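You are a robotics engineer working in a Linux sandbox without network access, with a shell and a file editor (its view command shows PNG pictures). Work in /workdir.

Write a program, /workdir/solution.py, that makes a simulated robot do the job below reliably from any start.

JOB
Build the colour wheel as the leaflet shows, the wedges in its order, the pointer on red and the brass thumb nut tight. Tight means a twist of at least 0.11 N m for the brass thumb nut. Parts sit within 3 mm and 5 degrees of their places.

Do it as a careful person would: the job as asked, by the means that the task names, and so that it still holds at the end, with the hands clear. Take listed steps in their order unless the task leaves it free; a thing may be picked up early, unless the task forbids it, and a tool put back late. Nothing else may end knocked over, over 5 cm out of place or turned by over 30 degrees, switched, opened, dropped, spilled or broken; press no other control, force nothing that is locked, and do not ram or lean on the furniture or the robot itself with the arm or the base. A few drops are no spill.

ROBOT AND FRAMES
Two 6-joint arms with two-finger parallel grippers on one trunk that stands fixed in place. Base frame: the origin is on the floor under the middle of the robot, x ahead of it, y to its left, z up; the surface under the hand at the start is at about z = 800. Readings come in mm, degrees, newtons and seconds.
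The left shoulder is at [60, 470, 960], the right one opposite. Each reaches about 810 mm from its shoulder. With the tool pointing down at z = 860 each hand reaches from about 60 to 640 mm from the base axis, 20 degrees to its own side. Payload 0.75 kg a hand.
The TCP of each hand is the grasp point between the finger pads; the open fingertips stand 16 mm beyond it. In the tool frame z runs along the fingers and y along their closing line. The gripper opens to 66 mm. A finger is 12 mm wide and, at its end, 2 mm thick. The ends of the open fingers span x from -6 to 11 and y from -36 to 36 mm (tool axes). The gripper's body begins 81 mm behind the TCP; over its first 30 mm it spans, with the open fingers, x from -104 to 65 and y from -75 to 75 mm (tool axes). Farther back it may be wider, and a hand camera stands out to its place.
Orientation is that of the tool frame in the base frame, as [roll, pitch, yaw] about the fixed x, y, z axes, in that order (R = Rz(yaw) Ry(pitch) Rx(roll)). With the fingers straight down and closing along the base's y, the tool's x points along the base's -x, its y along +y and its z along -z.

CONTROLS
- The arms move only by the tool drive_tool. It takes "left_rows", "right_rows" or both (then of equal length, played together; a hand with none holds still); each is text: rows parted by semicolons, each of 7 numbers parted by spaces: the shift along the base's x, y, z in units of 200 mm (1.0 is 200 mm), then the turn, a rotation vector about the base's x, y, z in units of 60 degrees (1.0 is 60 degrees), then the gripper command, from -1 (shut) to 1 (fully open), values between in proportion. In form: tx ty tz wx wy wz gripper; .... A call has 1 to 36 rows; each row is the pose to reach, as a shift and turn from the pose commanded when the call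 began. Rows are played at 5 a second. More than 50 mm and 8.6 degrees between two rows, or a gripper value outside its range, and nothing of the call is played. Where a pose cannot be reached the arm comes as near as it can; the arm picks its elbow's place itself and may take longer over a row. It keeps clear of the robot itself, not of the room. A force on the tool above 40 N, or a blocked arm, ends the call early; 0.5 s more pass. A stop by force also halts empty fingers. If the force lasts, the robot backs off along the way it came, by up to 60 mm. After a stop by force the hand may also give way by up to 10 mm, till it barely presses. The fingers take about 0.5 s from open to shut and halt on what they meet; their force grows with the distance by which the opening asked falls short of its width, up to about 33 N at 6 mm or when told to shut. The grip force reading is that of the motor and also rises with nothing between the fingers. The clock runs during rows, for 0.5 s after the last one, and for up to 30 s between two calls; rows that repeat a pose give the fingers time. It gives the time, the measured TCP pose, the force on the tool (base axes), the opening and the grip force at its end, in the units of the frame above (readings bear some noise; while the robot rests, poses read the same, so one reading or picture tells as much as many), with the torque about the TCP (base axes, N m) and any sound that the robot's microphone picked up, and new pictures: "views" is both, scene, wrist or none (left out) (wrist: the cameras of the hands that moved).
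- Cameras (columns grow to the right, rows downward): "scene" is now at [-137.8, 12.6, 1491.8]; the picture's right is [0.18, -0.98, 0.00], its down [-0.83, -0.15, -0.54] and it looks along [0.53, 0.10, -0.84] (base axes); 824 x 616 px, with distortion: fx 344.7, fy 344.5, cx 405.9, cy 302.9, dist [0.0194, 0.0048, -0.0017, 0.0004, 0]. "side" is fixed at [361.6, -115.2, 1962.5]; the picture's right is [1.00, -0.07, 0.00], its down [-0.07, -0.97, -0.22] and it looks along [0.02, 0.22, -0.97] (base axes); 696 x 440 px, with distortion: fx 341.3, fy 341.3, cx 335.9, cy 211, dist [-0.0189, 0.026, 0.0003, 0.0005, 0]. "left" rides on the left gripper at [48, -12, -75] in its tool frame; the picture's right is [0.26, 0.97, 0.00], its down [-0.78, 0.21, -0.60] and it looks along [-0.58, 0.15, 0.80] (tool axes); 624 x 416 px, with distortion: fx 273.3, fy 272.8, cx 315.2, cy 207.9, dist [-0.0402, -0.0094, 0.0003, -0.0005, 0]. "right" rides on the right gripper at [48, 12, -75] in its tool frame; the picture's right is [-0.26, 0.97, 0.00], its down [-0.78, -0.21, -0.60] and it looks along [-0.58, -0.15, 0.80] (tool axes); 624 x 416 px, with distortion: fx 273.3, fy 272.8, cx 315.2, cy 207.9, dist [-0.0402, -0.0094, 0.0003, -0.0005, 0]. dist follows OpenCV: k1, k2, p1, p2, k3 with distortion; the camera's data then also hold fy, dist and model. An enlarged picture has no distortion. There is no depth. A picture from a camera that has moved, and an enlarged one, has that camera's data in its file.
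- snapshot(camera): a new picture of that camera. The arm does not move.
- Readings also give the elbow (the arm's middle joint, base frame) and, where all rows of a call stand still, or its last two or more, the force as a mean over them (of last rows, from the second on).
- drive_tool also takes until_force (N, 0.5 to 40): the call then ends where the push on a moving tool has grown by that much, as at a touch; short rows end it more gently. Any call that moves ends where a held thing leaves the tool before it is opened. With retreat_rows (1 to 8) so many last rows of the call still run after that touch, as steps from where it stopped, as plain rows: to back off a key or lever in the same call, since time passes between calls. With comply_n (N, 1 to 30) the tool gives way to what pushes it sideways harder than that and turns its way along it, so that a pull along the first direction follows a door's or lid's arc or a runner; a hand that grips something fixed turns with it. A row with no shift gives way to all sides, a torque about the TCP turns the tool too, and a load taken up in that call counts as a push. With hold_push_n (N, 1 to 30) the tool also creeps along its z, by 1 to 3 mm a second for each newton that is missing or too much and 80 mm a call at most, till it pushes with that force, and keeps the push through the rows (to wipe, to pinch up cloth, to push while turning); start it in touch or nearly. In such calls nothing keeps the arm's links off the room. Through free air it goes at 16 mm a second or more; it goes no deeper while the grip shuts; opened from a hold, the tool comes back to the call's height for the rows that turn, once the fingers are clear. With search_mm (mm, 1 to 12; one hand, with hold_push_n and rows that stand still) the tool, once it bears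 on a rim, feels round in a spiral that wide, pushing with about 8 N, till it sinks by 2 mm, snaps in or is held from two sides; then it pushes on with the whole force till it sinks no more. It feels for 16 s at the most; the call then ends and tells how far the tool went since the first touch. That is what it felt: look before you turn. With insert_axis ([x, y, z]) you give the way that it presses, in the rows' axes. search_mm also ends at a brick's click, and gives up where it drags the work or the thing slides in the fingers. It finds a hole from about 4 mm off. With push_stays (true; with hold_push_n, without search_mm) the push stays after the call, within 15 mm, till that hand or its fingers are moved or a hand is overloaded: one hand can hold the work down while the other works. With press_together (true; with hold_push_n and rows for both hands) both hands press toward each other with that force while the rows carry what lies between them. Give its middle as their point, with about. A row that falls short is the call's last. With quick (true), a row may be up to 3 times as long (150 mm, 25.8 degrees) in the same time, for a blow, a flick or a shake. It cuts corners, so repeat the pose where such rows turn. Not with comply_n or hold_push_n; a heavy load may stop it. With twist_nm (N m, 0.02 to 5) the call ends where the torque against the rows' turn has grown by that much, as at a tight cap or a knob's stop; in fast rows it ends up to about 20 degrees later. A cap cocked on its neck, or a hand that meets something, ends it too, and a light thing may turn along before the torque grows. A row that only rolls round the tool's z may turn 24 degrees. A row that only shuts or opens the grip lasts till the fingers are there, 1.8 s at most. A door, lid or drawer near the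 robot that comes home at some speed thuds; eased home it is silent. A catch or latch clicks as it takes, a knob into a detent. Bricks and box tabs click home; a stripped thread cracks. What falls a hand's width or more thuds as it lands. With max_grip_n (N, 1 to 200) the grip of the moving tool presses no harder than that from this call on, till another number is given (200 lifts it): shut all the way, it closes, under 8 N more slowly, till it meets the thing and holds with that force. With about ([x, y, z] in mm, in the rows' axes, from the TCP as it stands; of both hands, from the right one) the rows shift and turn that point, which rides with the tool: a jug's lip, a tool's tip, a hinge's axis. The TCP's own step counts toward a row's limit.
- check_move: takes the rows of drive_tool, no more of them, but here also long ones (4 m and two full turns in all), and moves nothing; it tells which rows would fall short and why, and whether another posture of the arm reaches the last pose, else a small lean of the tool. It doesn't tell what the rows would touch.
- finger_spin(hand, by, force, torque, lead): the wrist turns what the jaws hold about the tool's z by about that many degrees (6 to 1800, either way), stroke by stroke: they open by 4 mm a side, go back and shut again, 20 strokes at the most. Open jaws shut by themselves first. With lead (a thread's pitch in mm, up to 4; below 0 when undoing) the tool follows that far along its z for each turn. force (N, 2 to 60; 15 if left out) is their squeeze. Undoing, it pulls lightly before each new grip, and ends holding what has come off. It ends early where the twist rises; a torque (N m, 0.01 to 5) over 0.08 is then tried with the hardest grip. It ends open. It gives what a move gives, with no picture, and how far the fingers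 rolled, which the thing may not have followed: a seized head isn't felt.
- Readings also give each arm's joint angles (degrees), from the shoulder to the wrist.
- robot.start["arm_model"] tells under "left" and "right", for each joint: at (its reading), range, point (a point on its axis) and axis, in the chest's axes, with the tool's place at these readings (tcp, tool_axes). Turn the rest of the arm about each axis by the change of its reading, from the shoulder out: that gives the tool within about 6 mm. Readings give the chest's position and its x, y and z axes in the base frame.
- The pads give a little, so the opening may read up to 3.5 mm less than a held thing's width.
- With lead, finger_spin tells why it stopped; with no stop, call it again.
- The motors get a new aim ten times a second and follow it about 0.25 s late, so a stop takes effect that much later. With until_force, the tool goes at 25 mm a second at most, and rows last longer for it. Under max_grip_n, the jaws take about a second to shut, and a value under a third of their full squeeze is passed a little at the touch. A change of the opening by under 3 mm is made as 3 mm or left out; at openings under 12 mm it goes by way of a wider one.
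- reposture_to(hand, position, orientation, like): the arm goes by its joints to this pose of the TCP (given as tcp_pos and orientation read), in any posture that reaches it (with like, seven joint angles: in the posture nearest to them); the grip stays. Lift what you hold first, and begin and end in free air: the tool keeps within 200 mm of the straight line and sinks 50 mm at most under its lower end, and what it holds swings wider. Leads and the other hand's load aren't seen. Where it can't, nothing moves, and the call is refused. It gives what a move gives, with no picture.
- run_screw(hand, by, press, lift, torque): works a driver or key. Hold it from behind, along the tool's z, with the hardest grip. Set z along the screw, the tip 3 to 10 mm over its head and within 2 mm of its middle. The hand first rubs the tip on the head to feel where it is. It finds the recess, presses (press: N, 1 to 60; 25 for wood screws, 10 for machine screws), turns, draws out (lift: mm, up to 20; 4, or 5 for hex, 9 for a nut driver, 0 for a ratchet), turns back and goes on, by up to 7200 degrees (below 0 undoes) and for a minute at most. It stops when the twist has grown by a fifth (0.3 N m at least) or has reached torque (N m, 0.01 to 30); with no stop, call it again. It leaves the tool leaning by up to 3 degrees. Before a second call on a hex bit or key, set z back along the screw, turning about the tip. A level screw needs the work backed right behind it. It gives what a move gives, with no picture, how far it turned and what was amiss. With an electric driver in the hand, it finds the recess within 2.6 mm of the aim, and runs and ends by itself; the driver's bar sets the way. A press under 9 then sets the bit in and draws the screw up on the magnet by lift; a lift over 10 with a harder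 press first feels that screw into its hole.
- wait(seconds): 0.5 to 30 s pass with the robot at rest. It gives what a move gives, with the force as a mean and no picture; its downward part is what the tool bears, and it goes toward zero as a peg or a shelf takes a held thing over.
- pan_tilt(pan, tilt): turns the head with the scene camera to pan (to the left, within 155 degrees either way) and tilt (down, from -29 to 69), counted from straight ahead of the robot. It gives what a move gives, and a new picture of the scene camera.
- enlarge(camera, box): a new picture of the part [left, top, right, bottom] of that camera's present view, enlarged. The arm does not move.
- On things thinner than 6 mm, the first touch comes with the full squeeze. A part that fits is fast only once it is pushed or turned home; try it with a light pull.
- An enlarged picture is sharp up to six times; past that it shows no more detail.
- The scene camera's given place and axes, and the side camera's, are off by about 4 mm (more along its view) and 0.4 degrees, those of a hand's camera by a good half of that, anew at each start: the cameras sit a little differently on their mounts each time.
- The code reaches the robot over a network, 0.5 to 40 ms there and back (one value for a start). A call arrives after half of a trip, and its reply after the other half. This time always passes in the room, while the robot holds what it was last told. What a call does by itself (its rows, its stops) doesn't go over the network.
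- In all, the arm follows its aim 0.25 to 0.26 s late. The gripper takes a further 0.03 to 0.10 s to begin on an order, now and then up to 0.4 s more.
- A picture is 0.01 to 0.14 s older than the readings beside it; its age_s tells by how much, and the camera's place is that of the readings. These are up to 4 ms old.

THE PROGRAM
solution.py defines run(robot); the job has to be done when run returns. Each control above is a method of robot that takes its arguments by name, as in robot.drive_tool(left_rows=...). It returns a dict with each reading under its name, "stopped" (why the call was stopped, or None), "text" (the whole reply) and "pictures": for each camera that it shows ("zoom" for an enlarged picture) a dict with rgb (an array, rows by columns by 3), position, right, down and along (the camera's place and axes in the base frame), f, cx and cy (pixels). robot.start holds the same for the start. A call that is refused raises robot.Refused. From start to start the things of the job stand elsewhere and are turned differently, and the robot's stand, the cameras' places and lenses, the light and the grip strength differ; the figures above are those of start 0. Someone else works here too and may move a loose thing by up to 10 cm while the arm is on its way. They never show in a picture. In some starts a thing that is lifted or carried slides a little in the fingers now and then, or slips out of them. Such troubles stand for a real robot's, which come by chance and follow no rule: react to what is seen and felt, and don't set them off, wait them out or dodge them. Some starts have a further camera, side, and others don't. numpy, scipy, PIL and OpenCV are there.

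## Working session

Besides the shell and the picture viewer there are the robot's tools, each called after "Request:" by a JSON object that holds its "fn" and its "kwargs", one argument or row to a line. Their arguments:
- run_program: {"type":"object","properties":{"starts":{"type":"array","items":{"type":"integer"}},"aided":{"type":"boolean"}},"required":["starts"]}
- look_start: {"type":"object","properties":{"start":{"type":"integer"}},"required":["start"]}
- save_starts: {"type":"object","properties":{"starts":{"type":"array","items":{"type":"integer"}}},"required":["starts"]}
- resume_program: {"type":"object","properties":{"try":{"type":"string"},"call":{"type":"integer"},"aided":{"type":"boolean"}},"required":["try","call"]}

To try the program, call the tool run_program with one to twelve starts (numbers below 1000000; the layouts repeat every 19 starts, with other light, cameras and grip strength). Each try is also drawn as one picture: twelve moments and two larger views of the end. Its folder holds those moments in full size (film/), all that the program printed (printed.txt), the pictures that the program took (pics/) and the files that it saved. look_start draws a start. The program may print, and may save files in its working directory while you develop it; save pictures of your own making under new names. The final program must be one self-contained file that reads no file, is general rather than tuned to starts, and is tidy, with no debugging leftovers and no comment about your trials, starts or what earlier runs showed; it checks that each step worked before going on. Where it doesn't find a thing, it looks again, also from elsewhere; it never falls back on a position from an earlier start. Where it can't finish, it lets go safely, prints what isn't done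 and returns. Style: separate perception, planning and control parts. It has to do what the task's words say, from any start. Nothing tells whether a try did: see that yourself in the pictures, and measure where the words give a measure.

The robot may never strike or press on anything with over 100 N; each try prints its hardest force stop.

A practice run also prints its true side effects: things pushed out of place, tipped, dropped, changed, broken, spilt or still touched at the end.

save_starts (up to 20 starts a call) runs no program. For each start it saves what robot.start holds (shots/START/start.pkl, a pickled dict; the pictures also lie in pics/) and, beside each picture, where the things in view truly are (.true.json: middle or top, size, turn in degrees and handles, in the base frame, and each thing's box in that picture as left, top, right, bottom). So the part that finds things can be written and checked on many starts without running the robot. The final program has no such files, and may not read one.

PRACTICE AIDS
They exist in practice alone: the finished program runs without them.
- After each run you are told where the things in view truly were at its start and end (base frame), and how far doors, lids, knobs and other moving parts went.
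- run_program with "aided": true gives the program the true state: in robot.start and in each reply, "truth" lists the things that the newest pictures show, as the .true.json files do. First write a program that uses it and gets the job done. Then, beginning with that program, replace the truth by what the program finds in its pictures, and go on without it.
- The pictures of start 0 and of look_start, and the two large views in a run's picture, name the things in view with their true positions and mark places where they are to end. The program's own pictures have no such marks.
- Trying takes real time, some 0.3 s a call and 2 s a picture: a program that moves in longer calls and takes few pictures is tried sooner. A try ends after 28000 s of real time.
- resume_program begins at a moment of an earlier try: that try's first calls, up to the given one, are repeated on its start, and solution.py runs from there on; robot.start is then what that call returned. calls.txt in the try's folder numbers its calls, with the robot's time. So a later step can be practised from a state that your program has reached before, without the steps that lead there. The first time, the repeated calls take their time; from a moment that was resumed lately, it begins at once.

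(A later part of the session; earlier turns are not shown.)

```bash
cd /workdir/runs; for s in 99 80 118 108 77 96; do echo == $s; grep -n -e ' wheel ' -e 'CHECKPOINT.*draw_near' -e 'CHECKPOINT.*tighten' 029_start$s/log.txt | cut -c1-100; done; cut -c1-170 029_start99/log.txt | grep -v -e '^survey' -e neighbour -e '^board' -e TRUE | grep -A22 draw_near
```

```text
== 99
2:1 wheel 0.97 490 [523.5 -30.1 815.8] yaw -0.1
8:4 wheel 0.96 483 [523.5 -30.1 815.9] yaw -0.0
99:34 wheel 0.84 450 [522.5 -30.5 816.2] yaw -0.6
110:35 wheel 0.84 447 [522.6 -30.4 816.1] yaw -0.6
255:99 wheel 0.73 483 [524.5 -30.8 814.5] yaw -0.4
264:CHECKPOINT 314 draw_near t 613.3 cpu 37
269:109 wheel 0.76 468 [501.3 -58.6 813.3] yaw -16.5
314:132 wheel 0.76 496 [502.2 -58.8 812.3] yaw -16.6
318:133 wheel 0.76 501 [502.3 -58.7 812.2] yaw -16.6
374:CHECKPOINT 456 tighten t 884.9 cpu 63
422:181 wheel 0.74 585 [523.8 -45.6 807.7] yaw -26.9
== 80
2:1 wheel 0.95 481 [511.6 -37.7 823.9] yaw 0.1
9:4 wheel 0.95 480 [511.6 -37.6 824. ] yaw 0.1
226:89 wheel 0.61 407 [514.2 -38.4 821.1] yaw -0.7
227:90 wheel 0.62 411 [514.4 -38.4 820.8] yaw -0.7
228:91 wheel 0.62 414 [513.8 -38.4 821.5] yaw -0.7
237:CHECKPOINT 282 draw_near t 551.5 cpu 32
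242:101 wheel 0.61 358 [488.4 -65.5 823.7] yaw -18.3
243:102 wheel 0.62 364 [490.4 -65.8 821.5] yaw -18.4
244:103 wheel 0.61 361 [490.3 -66.  821.6] yaw -18.4
286:124 wheel 0.60 383 [490.  -66.1 822. ] yaw -18.3
287:125 wheel 0.61 385 [489.6 -65.8 822.5] yaw -18.2
288:126 wheel 0.60 380 [490.4 -66.2 821.5] yaw -18.4
292:127 wheel 0.59 377 [489.  -65.9 823.1] yaw -18.2
293:128 wheel 0.60 384 [489.6 -65.8 822.5] yaw -18.2
294:129 wheel 0.60 380 [490.4 -66.2 821.5] yaw -18.4
312:141 wheel 0.60 383 [490.4 -66.2 821.5] yaw -18.3
313:142 wheel 0.59 378 [490.8 -66.2 821.1] yaw -18.3
314:143 wheel 0.59 376 [490.8 -66.2 821.1] yaw -18.3
318:144 wheel 0.60 381 [490.8 -66.3 821. ] yaw -18.3
319:145 wheel 0.61 386 [490.5 -66.1 821.4] yaw -18.3
320:146 wheel 0.59 373 [491.  -66.3 820.8] yaw -18.3
376:CHECKPOINT 450 tighten t 875.7 cpu 88
425:194 wheel 0.60 447 [519.  -47.5 817.5] yaw -21.0
426:195 wheel 0.59 439 [519.2 -47.5 817.4] yaw -21.0
427:196 wheel 0.59 444 [519.  -47.5 817.5] yaw -21.0
== 118
2:1 wheel 0.96 482 [515.4 -32.8 825.4] yaw 0.0
8:4 wheel 0.98 491 [515.5 -32.8 825.3] yaw 0.0
244:96 wheel 0.70 468 [520.4 -33.3 820.7] yaw -0.5
253:CHECKPOINT 302 draw_near t 611.3 cpu 34
259:107 wheel 0.77 435 [491.5 -61.1 824.9] yaw -20.5
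302:130 wheel 0.77 471 [491.3 -61.2 825.3] yaw -20.4
306:131 wheel 0.77 472 [491.3 -61.2 825.3] yaw -20.4
367:CHECKPOINT 445 tighten t 885.9 cpu 63
414:179 wheel 0.67 531 [523.  -38.8 822.3] yaw -23.6
== 108
2:1 wheel 0.96 483 [514.8 -39.1 819. ] yaw -0.3
8:4 wheel 0.97 486 [514.8 -39.1 818.9] yaw -0.3
33:9 wheel 0.97 486 [514.8 -39.1 818.9] yaw -0.3
46:10 wheel 0.97 486 [514.8 -39.1 818.9] yaw -0.3
61:15 wheel 0.97 486 [514.8 -39.1 818.9] yaw -0.3
74:16 wheel 0.97 486 [514.8 -39.1 818.9] yaw -0.3
151:44 wheel 0.91 489 [514.1 -39.5 819. ] yaw -0.7
162:45 wheel 0.91 489 [514.1 -39.5 819.1] yaw -0.7
212:65 wheel 0.76 427 [514.6 -39.5 818.7] yaw -0.6
222:66 wheel 0.76 426 [514.7 -39.5 818.6] yaw -0.6
354:121 wheel 0.75 473 [519.3 -40.2 815. ] yaw -1.0
379:128 wheel 0.75 476 [519.3 -40.2 815.1] yaw -1.2
403:134 wheel 0.75 472 [519.3 -40.3 815.2] yaw -1.3
421:141 wheel 0.76 503 [519.3 -40.5 815.1] yaw -1.4
430:CHECKPOINT 483 draw_near t 902.6 cpu 80
436:152 wheel 0.73 459 [489.4 -69.6 820. ] yaw -15.4
497:183 wheel 0.67 491 [489.  -69.7 820.3] yaw -15.4
500:184 wheel 0.67 488 [489.5 -69.6 820. ] yaw -15.4
518:197 wheel 0.68 502 [489.2 -69.7 820.2] yaw -15.4
521:198 wheel 0.68 506 [489.3 -69.7 820.1] yaw -15.4
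563:CHECKPOINT 643 tighten t 1215.8 cpu 110
618:237 wheel 0.66 501 [522.7 -48.6 813.5] yaw -17.9
== 77
2:1 wheel 0.97 481 [ 505.  -137.5  825.4] yaw -0.2
9:3 wheel 0.97 478 [ 504.7 -137.5  825.7] yaw -0.2
15:6 wheel 0.97 478 [ 504.6 -137.5  825.7] yaw -0.2
234:91 wheel 0.80 495 [ 507.2 -139.2  822.1] yaw -0.5
243:CHECKPOINT 293 draw_near t 589.6 cpu 26
321:CHECKPOINT 397 tighten t 819.7 cpu 40
370:148 wheel 0.69 579 [ 507.4 -145.1  822.2] yaw -4.7
== 96
2:1 wheel 0.96 475 [ 513.2 -127.4  819.1] yaw -0.0
8:4 wheel 0.96 476 [ 513.3 -127.4  818.8] yaw -0.0
191:73 wheel 0.77 467 [ 515.8 -127.6  816.4] yaw -0.5
198:74 wheel 0.76 464 [ 515.8 -127.6  816.5] yaw -0.5
237:93 wheel 0.73 440 [ 515.6 -127.5  816.7] yaw -0.5
243:94 wheel 0.73 439 [ 515.7 -127.5  816.7] yaw -0.5
271:112 wheel 0.77 465 [ 515.8 -127.5  816.6] yaw -0.5
277:113 wheel 0.76 459 [ 515.7 -127.5  816.6] yaw -0.5
306:130 wheel 0.75 470 [ 518.2 -128.3  814.2] yaw -0.8
315:CHECKPOINT 338 draw_near t 670.1 cpu 54
380:165 wheel 0.72 528 [ 516.7 -128.   815.8] yaw -0.7
383:166 wheel 0.72 529 [ 517.7 -128.1  814.7] yaw -0.7
418:CHECKPOINT 466 tighten t 929.5 cpu 77
468:203 wheel 0.65 520 [ 513.  -130.7  816.8] yaw -3.1
469:204 wheel 0.65 519 [ 512.6 -130.6  817.2] yaw -3.1
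470:205 wheel 0.64 518 [ 512.6 -130.6  817.2] yaw -3.1
CHECKPOINT 314 draw_near t 613.3 cpu 37
108 tray r 0.78 276 [-1.  -1.2 -1.2] [-0.2 -0.2 -0.5] t 622.5
   at [-0.7 -0.6 -0.8] [-0.4 -0.   0.1] F [0.6, -0.3, -5.7]
   at [ 2.4 -0.8 -0.6] [ 0.1 -0.4 -0.4] F [18.8, 17.2, -0.9]
CHECKPOINT 325 inspect t 636.9 cpu 37
109 wheel 0.76 468 [501.3 -58.6 813.3] yaw -16.5
110 SEAT red 0.96/0.96 off 0.1 [-0.2 -0.   0.2] [-0.2  0.2 -0.1]
111 SEAT orange 1.00/1.00 off 0.9 [-0.  -0.2  0.5] [ 0.9 -0.1  0.8]
112 SEAT yellow 0.98/0.98 off 0.8 [-0.1  0.2  0.3] [ 0.8 -0.1  0.2]
113 SEAT green 0.95/0.95 off 1.1 [-0.   0.1 -0.7] [ 1.3 -0.9 -1. ]
114 SEAT teal 0.93/0.93 off 0.8 [ 1.  -0.1  0.8] [-0.6 -0.6  0.7]
115 SEAT blue 0.97/0.97 off 0.4 [-0.4 -1.  -1.2] [-0.4 -0.4  0.3]
116 SEAT purple 0.98/0.98 off 1.1 [ 0.9 -0.8 -0.3] [-1.   1.  -0.4]
117 SEAT pink 0.96/0.96 off 1.2 [-0.4 -0.3  0.2] [-1.3  0.4 -0.7]
CHECKPOINT 328 <lambda> t 642.6 cpu 38
== plan hub left 3.5 take lean 31 gap 66 seat
118 part hub 0.91/0.91 [630.  361.1 822.8] tilt 1.3 [-2.5  3.   5.9] [-1.1  1.8  0. ]
119 part hub 0.99/0.99 [629.4 361.8 823.2] tilt 1.4 [-0.6  0.7  0.4] [-0.9 -2.3  0. ]
   at [ 0.9 -0.   1.2] [ 0.2 -0.6  0.1] F [-11.6, 3.2, 3.0]
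   shut 49.0 50.0 25.1
120 held 0.94/0.94 36 [ 0.4  0.4 14.9] [-0.8  0.4  0.7] [0.  1.4 0. ] gap 49.0
CHECKPOINT 337 place t 660.0 cpu 39
== plan hub left 2.1  seat
```

View /workdir/runs/029_start99/film.png

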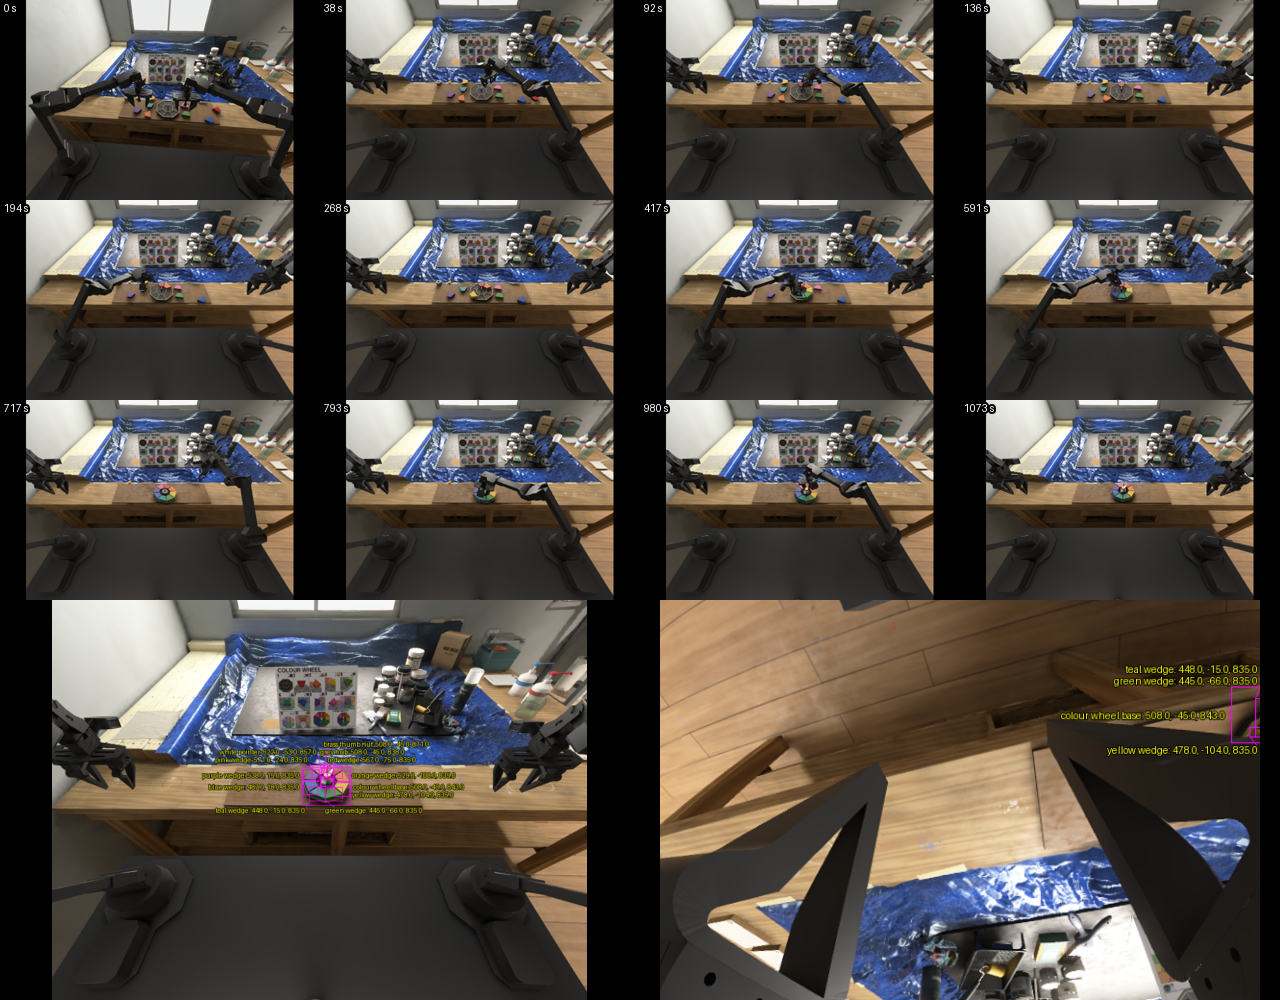

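```bash
cd /workdir/runs; python3 - <<'E'
import glob,re
for d in sorted(glob.glob('02[0-9]_*')):
    try: L=open(d+'/log.txt').read().splitlines()
    except: continue
    idx=[i for i,l in enumerate(L) if 'draw_near' in l and 'CHECKPOINT' in l]
    W=[(i,re.search(r'\[(.*)\] yaw (\S+)',l)) for i,l in enumerate(L) if ' wheel ' in l and 'yaw' in l]
    if not idx or not W: continue
    i=idx[0]; b=[w for j,w in W if j<i]; a=[w for j,w in W if j>i]
    slid='inspect' in ' '.join(L[i+1:i+6])
    s=int(d.split('start')[1])
    if b and a: print(d,s%19,'slid' if slid else '    ',L[i+1].split()[2] if slid else ' ',b[-1][1],b[-1][2],'->',a[0][1],a[0][2],'end',a[-1][1],a[-1][2])
E
```

```text
025_start10 10         418.9 -135.2  815.  -0.0 ->  419.  -135.2  815.  -0.1 end  417.  -143.7  813.6 -9.6
025_start13 13 slid r 521.8 -31.9 812.1 -0.7 -> 492.3 -57.7 815.7 -4.5 end 524.7 -35.8 811.6 -5.9
025_start16 16 slid l 467.5  22.3 816.9 0.0 -> 446.4  46.9 815.7 -5.1 end 444.6  52.9 815.3 -4.7
025_start3 3        403.9 -73.8 823.4 0.3 -> 405.8 -81.8 822.9 -7.1 end 406.3 -81.9 822.4 -7.1
025_start5 5        464.5  69.2 814.  0.3 -> 460.8  73.4 814.6 0.4 end 460.8  73.4 814.6 0.4
025_start9 9 slid r 473.7 -28.4 823.3 -0.5 -> 458.5 -45.1 824.5 -7.2 end 452.3 -51.5 822.7 -7.3
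026_start11 11         464.6 -130.7  828.2 -0.3 ->  463.3 -137.2  828.6 -5.0 end  463.3 -137.2  828.6 -5.0
026_start14 14        423.4 -23.  823.1 0.3 -> 421.4 -33.  823.2 -5.1 end 421.4 -33.  823.3 -5.1
026_start15 15        467.9 -77.9 813.  -0.3 -> 470.  -86.9 809.3 -4.2 end 470.2 -86.9 809.2 -4.2
026_start37 18        364.4  64.8 817.2 -0.3 -> 361.7  69.3 816.9 0.8 end 361.7  69.3 816.9 0.8
026_start42 4 slid r 516.9 -26.  819.1 0.2 -> 492.9 -53.8 818.9 -5.4 end 519.9 -30.1 818.1 -5.2
026_start50 12 slid r 478.4 -34.8 816.3 -0.6 -> 464.6 -49.3 817.1 -0.9 end 456.7 -59.6 816.9 -1.7
027_start57 0        418.2  76.9 815.9 -0.6 -> 415.3  86.8 815.9 -1.1 end 415.4  86.8 815.8 -1.1
027_start58 1         519.8 -132.4  822.1 -0.5 ->  519.4 -132.5  822.  -0.5 end  512.8 -141.   826.1 -8.0
027_start59 2        417.4 -81.6 816.2 -0.4 -> 410.8 -89.2 813.8 1.3 end 410.7 -89.2 813.8 1.3
027_start63 6        366.2  30.  812.9 -0.2 -> 357.4  37.2 813.6 -7.4 end 357.4  37.2 813.6 -7.4
027_start64 7        327.2 -79.6 820.2 -0.7 -> 326.6 -79.6 821.  -0.7 end 327.6 -79.8 819.6 -0.6
027_start65 8        460.1  56.7 822.7 -0.4 -> 454.9  61.2 821.6 -4.3 end 455.   61.2 821.5 -4.4
027_start74 17        324.1 -26.8 827.1 -0.6 -> 321.9 -14.2 825.8 -0.4 end 322.8 -14.3 824.6 -0.5
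028_start64 7        325.8 -78.8 823.1 -0.8 -> 324.9 -79.9 821.6 -2.8 end 324.9 -79.9 821.6 -2.8
028_start74 17        324.9 -27.5 825.  -1.1 -> 323.1 -19.9 824.8 -1.1 end 323.4 -19.8 824.4 -1.1
028_start80 4 slid r 512.6 -38.  822.7 0.2 -> 487.7 -65.3 823.1 -16.5 end 487.  -65.2 823.5 -16.5
028_start84 8        463.3  55.  823.  -0.5 -> 455.9  60.8 817.8 -7.1 end 455.5  60.6 818.2 -7.1
028_start86 10         422.4 -131.5  813.9 0.8 ->  418.3 -137.1  811.9 -7.5 end  418.2 -137.1  812.  -7.5
028_start89 13 slid r 515.6 -28.8 821.  0.0 -> 488.8 -55.7 821.2 -1.9 end 517.4 -35.6 816.7 -3.5
028_start92 16 slid l 475.2  23.6 820.6 -0.9 -> 449.6  48.4 824.4 -0.3 end 470.3  25.6 822.9 -8.0
029_start108 13 slid r 519.3 -40.5 815.1 -1.4 -> 489.4 -69.6 820.  -15.4 end 522.7 -48.6 813.5 -17.9
029_start118 4 slid r 520.4 -33.3 820.7 -0.5 -> 491.5 -61.1 824.9 -20.5 end 523.  -38.8 822.3 -23.6
029_start77 1         507.2 -139.2  822.1 -0.5 ->  507.4 -145.1  822.2 -4.7 end  507.4 -145.1  822.2 -4.7
029_start80 4 slid r 513.8 -38.4 821.5 -0.7 -> 488.4 -65.5 823.7 -18.3 end 519.  -47.5 817.5 -21.0
029_start96 1         518.2 -128.3  814.2 -0.8 ->  516.7 -128.   815.8 -0.7 end  512.6 -130.6  817.2 -3.1
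029_start99 4 slid r 524.5 -30.8 814.5 -0.4 -> 501.3 -58.6 813.3 -16.5 end 523.8 -45.6 807.7 -26.9
```

```bash
cd /workdir/dev; cat b_shapes.py; grep -n -A22 'def berth' p_plan.py; grep -n -A16 'def upright_over' p_plan.py
```

```text
# =============================================================================
# Solids
# =============================================================================

SHARP, SMOOTH, HOLE, RIM, OUTLINE, CREASE = range(6)


class Hull:
    """A convex solid, kept as its corners and its face planes."""

    def __init__(self, corners):
        self.corners = np.asarray(corners, float)
        planes = ConvexHull(self.corners).equations
        self.planes = planes[np.unique(planes.round(4), axis=0, return_index=True)[1]]

    def distance(self, points):
        """About how far outside the solid the points lie (below zero inside)."""
        return (points @ self.planes[:, :3].T + self.planes[:, 3]).max(axis=-1)

    def hides(self, eye, points, grow):
        """Which points the solid, grown by so much, covers from the eye."""
        start = self.planes[:, :3] @ eye + self.planes[:, 3] - grow
        slope = (points - eye) @ self.planes[:, :3].T
        cross = -start / np.where(np.abs(slope) < 1e-9, 1e-9, slope)
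        enter = np.where(slope <= -1e-9, cross, 0.0).max(axis=1)
        leave = np.where(slope > -1e-9, cross, 1.0).min(axis=1)
        return np.maximum(enter, 0) < np.minimum(leave, 1)


def raised(outline, z):
    return np.column_stack([outline, np.full(len(outline), z)])


def prism_hull(outline, low, high):
    return Hull(np.vstack([raised(outline, low), raised(outline, high)]))


def edge_rows(a, b, first, second, kind, spacing):
    """Samples along an edge: point, tangent, the two faces' normals and the kind."""
    length = np.linalg.norm(b - a)
    margin = 1.5 if length > 8 else 0.0
    count = max(1, round((length - 2 * margin) / spacing))
    steps = margin + (np.arange(count) + 0.5) * (length - 2 * margin) / count
    return [np.r_[a + step * unit(b - a), unit(b - a), first, second, kind] for step in steps]


def prism_rows(outline, low, high, spacing, hole=0.0):
    """Edge samples of an anticlockwise outline drawn out along z."""
    starts = raised(outline, 0.0)
    ends = np.roll(starts, -1, axis=0)
    normals = np.cross(unit(ends - starts), UP)
    rows = []
    for z, lid in ((low, -UP), (high, UP)):
        for a, b, normal in zip(starts, ends, normals):
            rows += edge_rows(a + z * UP, b + z * UP, lid, normal, SHARP, spacing)
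        if hole:
            rows += [np.r_[hole * d + z * UP, np.cross(UP, d), lid, -d, HOLE]
                     for d in raised(circle(1.0, 16), 0.0)]
    for corner, before, after in zip(starts, np.roll(normals, 1, axis=0), normals):
        if np.cross(before, after)[2] > 0:
            rows += edge_rows(corner + low * UP, corner + high * UP, before, after,
                              SHARP if before @ after < 0.8 else SMOOTH, spacing)
    return rows


def lathe_rows(profile, kinds):
    """Edge samples of a profile (radius, z) turned about z, with a kind for each inner corner."""
    rows = []
    for before, corner, after, kind in zip(profile, profile[1:], profile[2:], kinds):
        count = 16 if kind == HOLE else 36
        line = np.array([(radius, 0, z) for radius, z in (before, corner, after)], float)
        first, second = np.cross(unit(np.diff(line, axis=0)), [0, 1, 0])
        if kind == HOLE and not first[2]:
            first, second = second, first
        for spin in (turn_z(angle) for angle in np.arange(count) * 360.0 / count):
            rows.append(np.r_[apply(spin, [line[1], [0, 1, 0], first, second]).ravel(), kind])
            if corner[0] == after[0] and kind != HOLE:
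                sides = [apply(spin, heading(side * 180 / count)) for side in (-1, 1)]
                rows += edge_rows(*apply(spin, line[1:]), *sides, SMOOTH, 2.0)
    return rows


class Edges:
    """The edge samples that an eye can see, in the solid's frame."""

    def __init__(self, points, tangents, outward, kinds):
        self.points, self.tangents, self.outward, self.kinds = points, tangents, outward, kinds

    def only(self, keep):
        return Edges(self.points[keep], self.tangents[keep], self.outward[keep], self.kinds[keep])

    def moved(self, pose):
        return Edges(apply(pose, self.points), self.tangents @ pose[:3, :3].T,
                     self.outward @ pose[:3, :3].T, self.kinds)


class Solid:
    """A rigid thing: samples of its edges, and the convex pieces that it is made of."""

    def __init__(self, rows, hulls, bevel=0.0):
        rows = np.array(rows)
        self.points, self.tangents, self.first, self.second = np.split(rows[:, :12], 4, axis=1)
        self.kinds = rows[:, 12].astype(int)
        self.hulls, self.bevel = hulls, bevel
        self.corners = np.vstack([hull.corners for hull in hulls])
        self.probes = np.vstack([self.points, self.corners])
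        self.radius = np.linalg.norm(self.corners, axis=1).max()

    def edges(self, eye):
        sight = unit(eye - self.points)
        first, second = (np.sum(sight * normal, axis=1) for normal in (self.first, self.second))
        outline = (self.kinds <= SMOOTH) & ((first > 0) != (second > 0))
        crease = (self.kinds == SHARP) & (np.minimum(first, second) > 0.12)
        hole = (self.kinds == HOLE) & (first > 0.3)
        rim = (self.kinds == RIM) & ((second < 0) | (second > 0.3))
        outward = self.first + self.second
        graze = unit(np.cross(self.tangents, sight))
        graze *= np.sign(np.sum(graze * outward, axis=1))[:, None]
        corner = outward / (1 + np.sum(self.first * self.second, axis=1))[:, None]
        rounding = np.where(outline[:, None], graze, unit(outward)) - corner
        points = self.points + self.bevel * rounding * (outline | crease)[:, None]
        kinds = np.where(outline, OUTLINE, np.where(crease, CREASE, self.kinds))
        edges = Edges(points, self.tangents, np.where(outline[:, None], graze, self.second), kinds)
        edges = edges.only(outline | crease | hole | rim)
        if len(self.hulls) > 1 or rim.any():
            edges = edges.only(~self.hides(eye, edges.points, -self.bevel - 0.3))
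        return edges

    def hides(self, eye, points, grow):
        return np.any([hull.hides(eye, points, grow) for hull in self.hulls], axis=0)

    def distance(self, points):
        return np.min([hull.distance(points) for hull in self.hulls], axis=0)

    def lowest(self, pose):
        return apply(pose, self.corners)[:, 2].min()

    def highest(self, pose):
        return apply(pose, self.corners)[:, 2].max()


# =============================================================================
# The kit, and what the leaflet shows
# =============================================================================

TABLE_Z = 800.0
WORK_AREA = np.array([[130.0, -720.0], [780.0, 720.0]])
BOARD_SIZE = np.array([224.0, 800.0, 9.0])
BOARD_Z = TABLE_Z + BOARD_SIZE[2]
PLATE = 15.0
WALL = 6.0
POST_SHOULDER, POST_TOP = 38.0, 53.0
TRAY_APOTHEM = 96.0
POCKET_IN, POCKET_OUT = 42.9, 91.35
WEDGE_LENGTH, WEDGE_NARROW, WEDGE_HEIGHT = 47.0, 15.5, 22.0
HUB_RADIUS, HUB_HEIGHT = 25.0, 28.0
POINTER_HEIGHT = 10.0
NUT_RADIUS, NUT_HEAD, NUT_COLLAR = 14.0, 10.0, 6.0
THREAD_LENGTH = 8.0
WEDGE_ORDER = ("red", "orange", "yellow", "green", "teal", "blue", "purple", "pink")


def tray_solid():
    """The wheel's base: origin on the post's axis at the pockets' floor, x toward red."""
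    spoke = 1.35 / np.cos(np.pi / 8)
    pocket = [(x, side * (x * np.tan(np.pi / 8) - spoke)) for x, side in
              ((POCKET_IN, -1), (POCKET_OUT, -1), (POCKET_OUT, 1), (POCKET_IN, 1))]
    loops = [apply(turn_z(45 * i), raised(pocket, WALL)) for i in range(8)]
    loops += [raised(octagon(39.3), WALL), raised(octagon(TRAY_APOTHEM)[::-1], WALL)]
    rows = [row for loop in loops for a, b in zip(loop, np.roll(loop, -1, axis=0))
            for row in edge_rows(a, b, UP, np.cross(UP, unit(b - a)), RIM, 4.0)]
    return Solid(rows, [prism_hull(octagon(TRAY_APOTHEM), -PLATE, WALL),
                        prism_hull(octagon(6.0), 0.0, POST_SHOULDER),
                        prism_hull(octagon(4.0), POST_SHOULDER, POST_TOP)])


def wedge_solid():
    """Origin in the middle, x toward the wide end."""
    x, half = WEDGE_LENGTH / 2, WEDGE_HEIGHT / 2
    wide = WEDGE_NARROW + WEDGE_LENGTH * np.tan(np.pi / 8)
    outline = [(-x, -WEDGE_NARROW), (x, -wide), (x, wide), (-x, WEDGE_NARROW)]
    return Solid(prism_rows(outline, -half, half, 3.0), [prism_hull(outline, -half, half)], 0.8)


def hub_solid():
    half = HUB_HEIGHT / 2
    return Solid(prism_rows(circle(HUB_RADIUS), -half, half, 3.0),
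                 [prism_hull(circle(HUB_RADIUS, 24), -half, half)], 0.6)


def pointer_solid():
    """Origin in the middle of the hole, x toward the tip."""
    half = POINTER_HEIGHT / 2
    arc = np.array([15.0 * heading(angle)[:2] for angle in np.linspace(36.87, 143.13, 10)])
    tail, tip = [(-34, 9), (-34, -9)], [(66, -1.5), (66, 1.5)]
    pieces = [circle(15.0, 16), tail + [(0, -9), (0, 9)], tip + [(12, 9), (12, -9)]]
    return Solid(prism_rows([*tip, *arc, *tail, *-arc], -half, half, 3.0, hole=6.5),
                 [prism_hull(piece, -half, half) for piece in pieces])


def nut_solid():
    """Origin in the middle of the knurled, chamfered head, the collar below it."""
    top, bottom = NUT_HEAD / 2, -NUT_HEAD / 2 - NUT_COLLAR
    head = [(NUT_RADIUS - 1, top), (NUT_RADIUS, top - 1), (NUT_RADIUS, 1 - top), (NUT_RADIUS - 1, -top)]
    profile = [(4.3, 0), (4.3, top), *head, (8.4, -top), (8.4, bottom), (4.3, bottom), (4.3, 0)]
    rows = lathe_rows(profile, [HOLE, SHARP, SMOOTH, SMOOTH, SHARP, SHARP, SHARP, HOLE])
    return Solid(rows, [Hull(np.vstack([raised(circle(radius, 16), z) for radius, z in head])),
                        prism_hull(circle(8.4, 16), bottom, -top)])


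def board_solid():
    x, y, z = BOARD_SIZE / 2
    outline = [(-x, -y), (x, -y), (x, y), (-x, y)]
    return Solid(prism_rows(outline, -z, z, 8.0), [prism_hull(outline, -z, z)])


TRAY, WEDGE, HUB, POINTER, NUT, BOARD = (
    tray_solid(), wedge_solid(), hub_solid(), pointer_solid(), nut_solid(), board_solid())


class Part:
    """A piece of the kit: its shape and seat, where it was last seen, and how it was handled."""

    def __init__(self, name, solid, seat):
        self.name, self.solid, self.seat = name, solid, seat
        self.round = solid in (HUB, NUT)
        self.pose = None
        self.on_tray = None
        self.takes, self.set_downs = [], 0


def kit():
    """The parts in the leaflet's order: red at the far side, then clockwise, then the stack."""
    ring = shift((POCKET_IN + POCKET_OUT) / 2, 0, WEDGE_HEIGHT / 2)
    nut_z = HUB_HEIGHT + POINTER_HEIGHT + NUT_COLLAR + NUT_HEAD / 2
    return [Part(name, WEDGE, turn_z(-45 * i) @ ring) for i, name in enumerate(WEDGE_ORDER)] + [
        Part("hub", HUB, shift(0, 0, HUB_HEIGHT / 2)),
        Part("pointer", POINTER, shift(0, 0, HUB_HEIGHT + POINTER_HEIGHT / 2)),
        Part("nut", NUT, shift(0, 0, nut_z))]


# =============================================================================
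# The gripper
# =============================================================================

FULL_GAP = 66.0
TIP_Z = 16.1
PAD_X = 3.6
FINGER_TIP = np.array([(-1.3, 0, TIP_Z), (8.6, 0, TIP_Z), (8.6, 1.5, TIP_Z), (-1.3, 1.5, TIP_Z)])
FINGER_WAIST = np.array([(-9.2, 0, -20), (19.0, 0, -20), (15.8, 16.8, -20), (-6.0, 16.8, -20)])
FINGER_ROOT = np.array([(-17, 3, -56), (24, 3, -56), (26, 34, -56), (-17, 34, -56)])
KNUCKLE = np.array([(x, y, z) for x in (-17, 27) for y in (6, 36) for z in (-42, -81)], float)


def finger_solid():
    """The finger on the +y side, in the tool's frame, with the gripper shut."""
    rows = (edge_rows(FINGER_TIP[0], FINGER_WAIST[0], UP, UP, SHARP, 2.0)
            + edge_rows(FINGER_TIP[0], FINGER_TIP[1], UP, UP, SHARP, 1.0)
            + edge_rows(FINGER_TIP[2], FINGER_WAIST[2], UP, UP, SHARP, 2.0))
    return Solid(rows, [Hull(np.vstack([FINGER_TIP, FINGER_WAIST])),
                        Hull(np.vstack([FINGER_WAIST, FINGER_ROOT])), Hull(KNUCKLE)])


FINGER = finger_solid()
BODY = Hull(list(itertools.product((-104, 65), (-75, 75), (-81, -140))))


def finger_poses(tool, gap):
    """Frames of the two fingers; the second is the mirror image of the first."""
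    return [tool @ np.diag([1.0, side, 1.0, 1.0]) @ shift(0, gap / 2, 0) for side in (1, -1)]


367:def berth(scene, kin):
368-    """Where to slide the tray, a short way, so that this arm can stand upright over the post."""
369-    toward = unit((kin.shoulder - scene.tray[:3, 3]) * [1, 1, 0])
370-    loose = [apply(part.pose, part.solid.probes) for part in scene.parts
371-             if part.on_tray is None and part.pose is not None]
372-    tray = scene.tray
373-    for _ in range(8):
374-        nearer = shift(5.0 * toward) @ tray
375-        if (lean_of(upright_over(kin, apply(tray, POST_TOP * UP), 0)) < 0.5
376-                or any(TRAY.distance(apply(inverse(nearer), points)).min() < 20 for points in loose)):
377-            break
378-        tray = nearer
379-    return tray
380-
381-
382-def upright_over(kin, point, wrist, spare=14.0):
383-    """The tool with its origin at a point, as upright as the arm can be there, at that wrist roll."""
384-    raised_tool = kin.within_reach(shift(point + 16 * UP) @ DOWN, spare)
385-    tool = make_pose(raised_tool[:3, :3], point)
386-    return tool @ turn_z(wrist - kin.posture(tool)[5])
387-
388-
382:def upright_over(kin, point, wrist, spare=14.0):
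383-    """The tool with its origin at a point, as upright as the arm can be there, at that wrist roll."""
384-    raised_tool = kin.within_reach(shift(point + 16 * UP) @ DOWN, spare)
385-    tool = make_pose(raised_tool[:3, :3], point)
386-    return tool @ turn_z(wrist - kin.posture(tool)[5])
387-
388-
```

```bash
cd /workdir/runs; cut -c1-170 029_start108/log.txt | grep -v -e '^survey' -e neighbour -e '^board' -e TRUE -e 'SEAT \(red\|orange\|yellow\|green\|teal\|blue\)' | awk '/plan pink/{f=1} f' | head -110
```

```text
== plan pink right 7.5 take lean 35 gap 65 spot [434.4 101.1 820. ] tilt 0
110 part pink 1.00/1.00 [ 555.7 -181.   822.6] tilt 1.2 [-7.3  9.3  4.3] [ 1.2 -1.   1.1]
111 part pink 0.99/0.99 [ 556.1 -181.   821.4] tilt 1.0 [ 0.4 -0.1 -1.2] [-1.2  0.2  0.3]
   at [-0.5 -0.2  1.4] [-0.2 -0.1  0.2] F [-11.3, -5.1, 2.4]
   shut 45.5 47.0 33.2
112 held 0.98/0.98 47 [-0.9 -0.2 16.8] [-0.9 -0.2  1.6] [ 0.7 -0.4  0.2] gap 45.5
CHECKPOINT 372 place t 666.1 cpu 57
== plan pink right 6.2  spot [434.4 101.1 820. ] tilt 0
CHECKPOINT 378 <lambda> t 686.1 cpu 57
== plan pink left 2.3 take lean 30 gap 65 seat
113 part pink 0.93/0.93 [431.3 103.6 816.3] tilt 0.6 [-3.1  2.5 -3.7] [ 0.4  0.4 -0.9]
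114 part pink 0.92/0.92 [432.  104.4 816.1] tilt 0.6 [ 0.6  0.8 -0.2] [-0.2  0.2  0.3]
   at [-0.1  0.4 -0.3] [-1.  -0.3 -0. ] F [1.2, -0.4, 2.6]
   shut 45.5 47.0 33.0
115 held 0.85/0.85 63 [ 5.9  0.6 16. ] [-0.8  0.6  0.6] [-0.7 -0.2 -0.1] gap 45.5
CHECKPOINT 390 place t 711.6 cpu 58
== plan pink left 1.3  seat
116 held 0.60/0.79 60 [ 7.7  0.2 18.4] [ 1.8 -0.4  2.4] [ 0.5 -0.1  0. ] gap 45.5
117 tray l 0.88 62 [4.1 1.4 3.9] [ 0.4 -0.1  0.5] t 716.8
   at [-0.8 -0.  -2.2] [ 0.6  0.8 -0.2] F [-3.7, 3.8, -4.7]
118 held 0.49/0.74 56 [ 7.7  0.3 18.6] [-0.1  0.   0.3] [ 0.4 -0.1  0.2] gap 45.5
119 tray l 0.94 52 [0.2 0.3 0.5] [ 0.1  0.1 -0.2] t 723.8
   at [ 0.5 -0.2 -0.6] [0.  0.1 0.1] F [20.4, -19.6, -2.1]
   at [-0.5 -0.5  0.3] [-0.  -0.3  0.2] F [-3.8, 4.8, 5.7]
   at [ 0.9  2.3 -1. ] [0.3 0.7 0.2] F [-16.8, 17.8, -0.8]
   at [2.3 2.3 2.6] [-0.3 -0.2  0.1] F [-11.3, 10.1, 4.8]
   at [1.2 0.3 4.2] [-0.2 -0.   0.1] F [14.3, -13.3, -4.0]
   at [ 0.9 -0.3  0.1] [-0.1  0.1  0.1] F [1.5, -2.2, 4.8]
   at [ 6.1  5.5 -0.5] [-0.  -0.3  0.5] F [14.8, -13.7, -2.1]
   at [7.3 2.8 7.4] [-0.1 -1.2 -0. ] F [-8.0, 9.0, 2.7]
   at [-0.8  3.3 -1.9] [0.5 0.7 0.3] F [6.7, -5.7, -4.1]
TROUBLE the pink wedge did not go into its pocket
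CHECKPOINT 407 recover t 748.0 cpu 59
120 held 0.69/0.85 63 [ 7.8  0.3 18.2] [ 0.2  0.  -0.4] [-0.4  1.4  0. ] gap 45.5
121 wheel 0.75 473 [519.3 -40.2 815. ] yaw -1.0
CHECKPOINT 415 place t 756.8 cpu 65
== plan pink left 1.5  seat
122 tray l 0.75 164 [-3.8 -0.  -0.4] [-0.  -0.6 -0.2] t 769.2
123 held 0.72/0.81 60 [ 7.9  0.2 18. ] [ 0.1 -0.1 -0.2] [-0.4  0.2 -0.1] gap 45.5
124 tray l 0.76 65 [1.4 3.2 2.4] [0.7 0.4 1. ] t 773.0
   at [-0.1  1.2 -2.2] [-0.  -0.  -0.1] F [-6.2, 5.5, 2.0]
125 held 0.40/0.72 54 [ 7.8  0.4 18.3] [-0.1  0.3  0.3] [-0.3 -0.  -0.1] gap 45.5
126 tray l 0.91 48 [ 0.5  0.6 -0.2] [-0.4 -0.2 -0.3] t 775.8
   at [-0.6 -0.6 -1.7] [-0.4  0.3 -0. ] F [17.6, -17.8, -2.5]
   at [-0.6  0.4  1.4] [-0.2  0.1 -0.2] F [2.5, -2.9, 3.5]
   at [1.8 1.7 1.4] [0.1 0.4 0.4] F [-16.9, 17.6, 0.3]
   at [2.1 2.3 2.8] [ 0.2 -0.3  0.1] F [-2.4, 3.4, 4.3]
   at [1.8 0.9 3.4] [-0.2  0.   0.3] F [2.1, -0.2, -4.7]
   at [1.8 0.3 2.8] [-0.1  0.2  0.4] F [3.5, -3.3, 4.7]
   at [ 2.4  3.4 -1.2] [ 0.2 -0.1  0.5] F [6.2, -3.6, -6.0]
   at [3.7 3.3 3.4] [ 0.1 -0.6  0.1] F [-10.9, 12.5, 2.3]
   at [1.8 0.1 2.4] [-0.4 -0.1  0.1] F [4.9, -3.7, -4.9]
TROUBLE the pink wedge did not go into its pocket
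CHECKPOINT 432 recover t 802.6 cpu 66
127 held 0.75/0.80 59 [ 7.8 -0.  18. ] [ 0.  -0.5 -0.4] [-0.6  0.8 -0.1] gap 45.5
128 wheel 0.75 476 [519.3 -40.2 815.1] yaw -1.2
CHECKPOINT 440 place t 811.3 cpu 72
== plan pink left 1.3  seat
129 held 0.76/0.81 60 [ 8.   0.2 17.8] [ 0.2  0.2 -0.1] [ 0.9 -0.2  0.1] gap 45.5
130 tray l 0.78 72 [-0.2 -0.3  0.8] [0.6 0.2 0.8] t 823.7
   at [-0.6 -0.2 -1.7] [-0.  -0.1  0.2] F [9.4, -8.3, -4.0]
131 held 0.43/0.77 57 [ 8.   0.4 18.1] [-0.   0.2  0.3] [ 0.4 -0.1  0.1] gap 45.5
132 tray l 0.90 47 [-0.   0.4 -0.6] [-0.6 -0.2 -0.9] t 828.9
   at [-0.3 -0.7  1.5] [-0.7  0.4  0.1] F [18.0, -18.5, -2.6]
   at [ 0.5 -0.9  3.3] [-0.5 -0.1 -0.2] F [4.0, -3.0, 3.7]
   at [2.5 0.9 1.8] [-0.1 -0.   0.1] F [-2.5, 5.6, -5.9]
   at [3.8 1.9 7.2] [-0.3 -0.6  0.1] F [4.3, -2.4, 7.8]
   at [-1.   1.7 -2.9] [0.3 0.8 0.1] F [7.9, -7.5, -4.3]
   at [ 2.3 -0.8  0.5] [-0.3 -0.2  0. ] F [6.9, -6.8, 6.0]
   at [ 2.6  3.7 -0.3] [0.2 0.1 0.4] F [16.3, -15.4, -4.0]
   at [4.2 2.8 3. ] [ 0.2 -0.2  0.4] F [-18.2, 18.0, 1.5]
   at [ 1.2 -0.8 -0.6] [-0.3  0.1  0.1] F [18.0, -17.1, -3.7]
TROUBLE the pink wedge did not go into its pocket
CHECKPOINT 457 recover t 855.5 cpu 73
133 held 0.78/0.87 65 [ 8.2  0.4 17.6] [ 0.2  0.  -0.5] [0.4 0.  0.2] gap 45.5
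134 wheel 0.75 472 [519.3 -40.3 815.2] yaw -1.3
CHECKPOINT 465 place t 864.2 cpu 78
== plan pink left 1.4  seat
135 held 0.65/0.90 70 [10.4  0.3 25.3] [ 2.2 -0.2  7.7] [ 0.5 -4.9 -0.3] gap 45.5
136 tray l 0.80 74 [-0.3  0.1 -0.3] [0.2 0.  0.4] t 876.4
   at [-0.  -0.2  1. ] [-0.2  0.1  0.2] F [-19.6, 20.3, -1.8]
137 held 0.56/0.89 70 [10.4  0.4 25.6] [0.  0.1 0.3] [-0.5  0.1  0.1] gap 45.5
138 tray l 0.93 56 [ 0.1 -1.  -0.8] [-0.3  0.  -0.5] t 879.0
   at [ 0.7  0.1 -1.4] [-0.8  0.6  0.1] F [9.8, -10.0, -3.3]
   at [ 0.8 -1.7  1. ] [-0.2 -0.1  0.1] F [-11.4, 13.0, 3.1]
   at [4.8 1.2 1.5] [-0.1 -0.5  0.2] F [22.0, -20.2, -1.9]
   at [2.5 1.2 3. ] [-0.1 -0.3 -0.1] F [3.7, -3.4, 5.9]
139 tray l 0.77 203 [ 1.2 -0.5  2.9] [0.4 1.2 0.1] t 895.8
140 SEAT pink 0.57/0.77 off 4.4 [-0.6 -1.1  2. ] [-5.7  1.2 -1.7]
141 wheel 0.76 503 [519.3 -40.5 815.1] yaw -1.4
148 SEAT purple 1.00/1.00 off 0.3 [0.  0.4 0.3] [-0.3  0.1 -0.2]
149 SEAT pink 0.97/0.97 off 0.8 [ 0.1 -0.2  0.1] [-0.9  0.7 -0.6]
CHECKPOINT 483 draw_near t 902.6 cpu 80
150 tray r 0.75 414 [-4.7  0.1 -0.1] [-0.7  0.6 -0.5] t 910.1
151 tray r 0.80 264 [-0.6  0.1 -2.8] [ 1.2 -0.1  0.5] t 914.9
   at [1.2 0.1 0.4] [-0.  -0.9  0. ] F [20.8, 20.3, -1.1]
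   at [ 3.5 -1.4  0.1] [ 0.7 -0.5 -0.9] F [17.8, 15.8, 0.3]
CHECKPOINT 496 inspect t 929.6 cpu 82
152 wheel 0.73 459 [489.4 -69.6 820. ] yaw -15.4
159 SEAT purple 0.85/0.85 off 0.3 [ 0.1 -0.2 -0.2] [-0.   0.1  0.3]
160 SEAT pink 0.98/0.98 off 1.0 [ 0.7 -0.9 -0.4] [-1.   0.9 -0.5]
CHECKPOINT 499 <lambda> t 935.1 cpu 83
== plan hub left 2.8 take lean 29 gap 66 seat
161 part hub 1.00/1.00 [495.8 312.4 822.1] tilt 0.7 [13.9 11.1  2.2] [-0.4 -0.9 -0. ]
162 part hub 1.00/1.00 [494.1 304.8 819.5] tilt 1.4 [-1.7 -7.6 -2.7] [-0.1 -0.7  0. ]
   at [ 0.6  0.4 -2.9] [ 0.4 -0.2  0.1] F [2.0, 0.0, 3.6]
   shut 48.6 50.0 32.9
163 held 0.99/0.99 40 [ 4.3  0.3 12.3] [ 3.   0.3 -1.8] [0.4 0.1 0.3] gap 48.6
CHECKPOINT 508 place t 957.1 cpu 83
== plan hub left 1.8  seat
```

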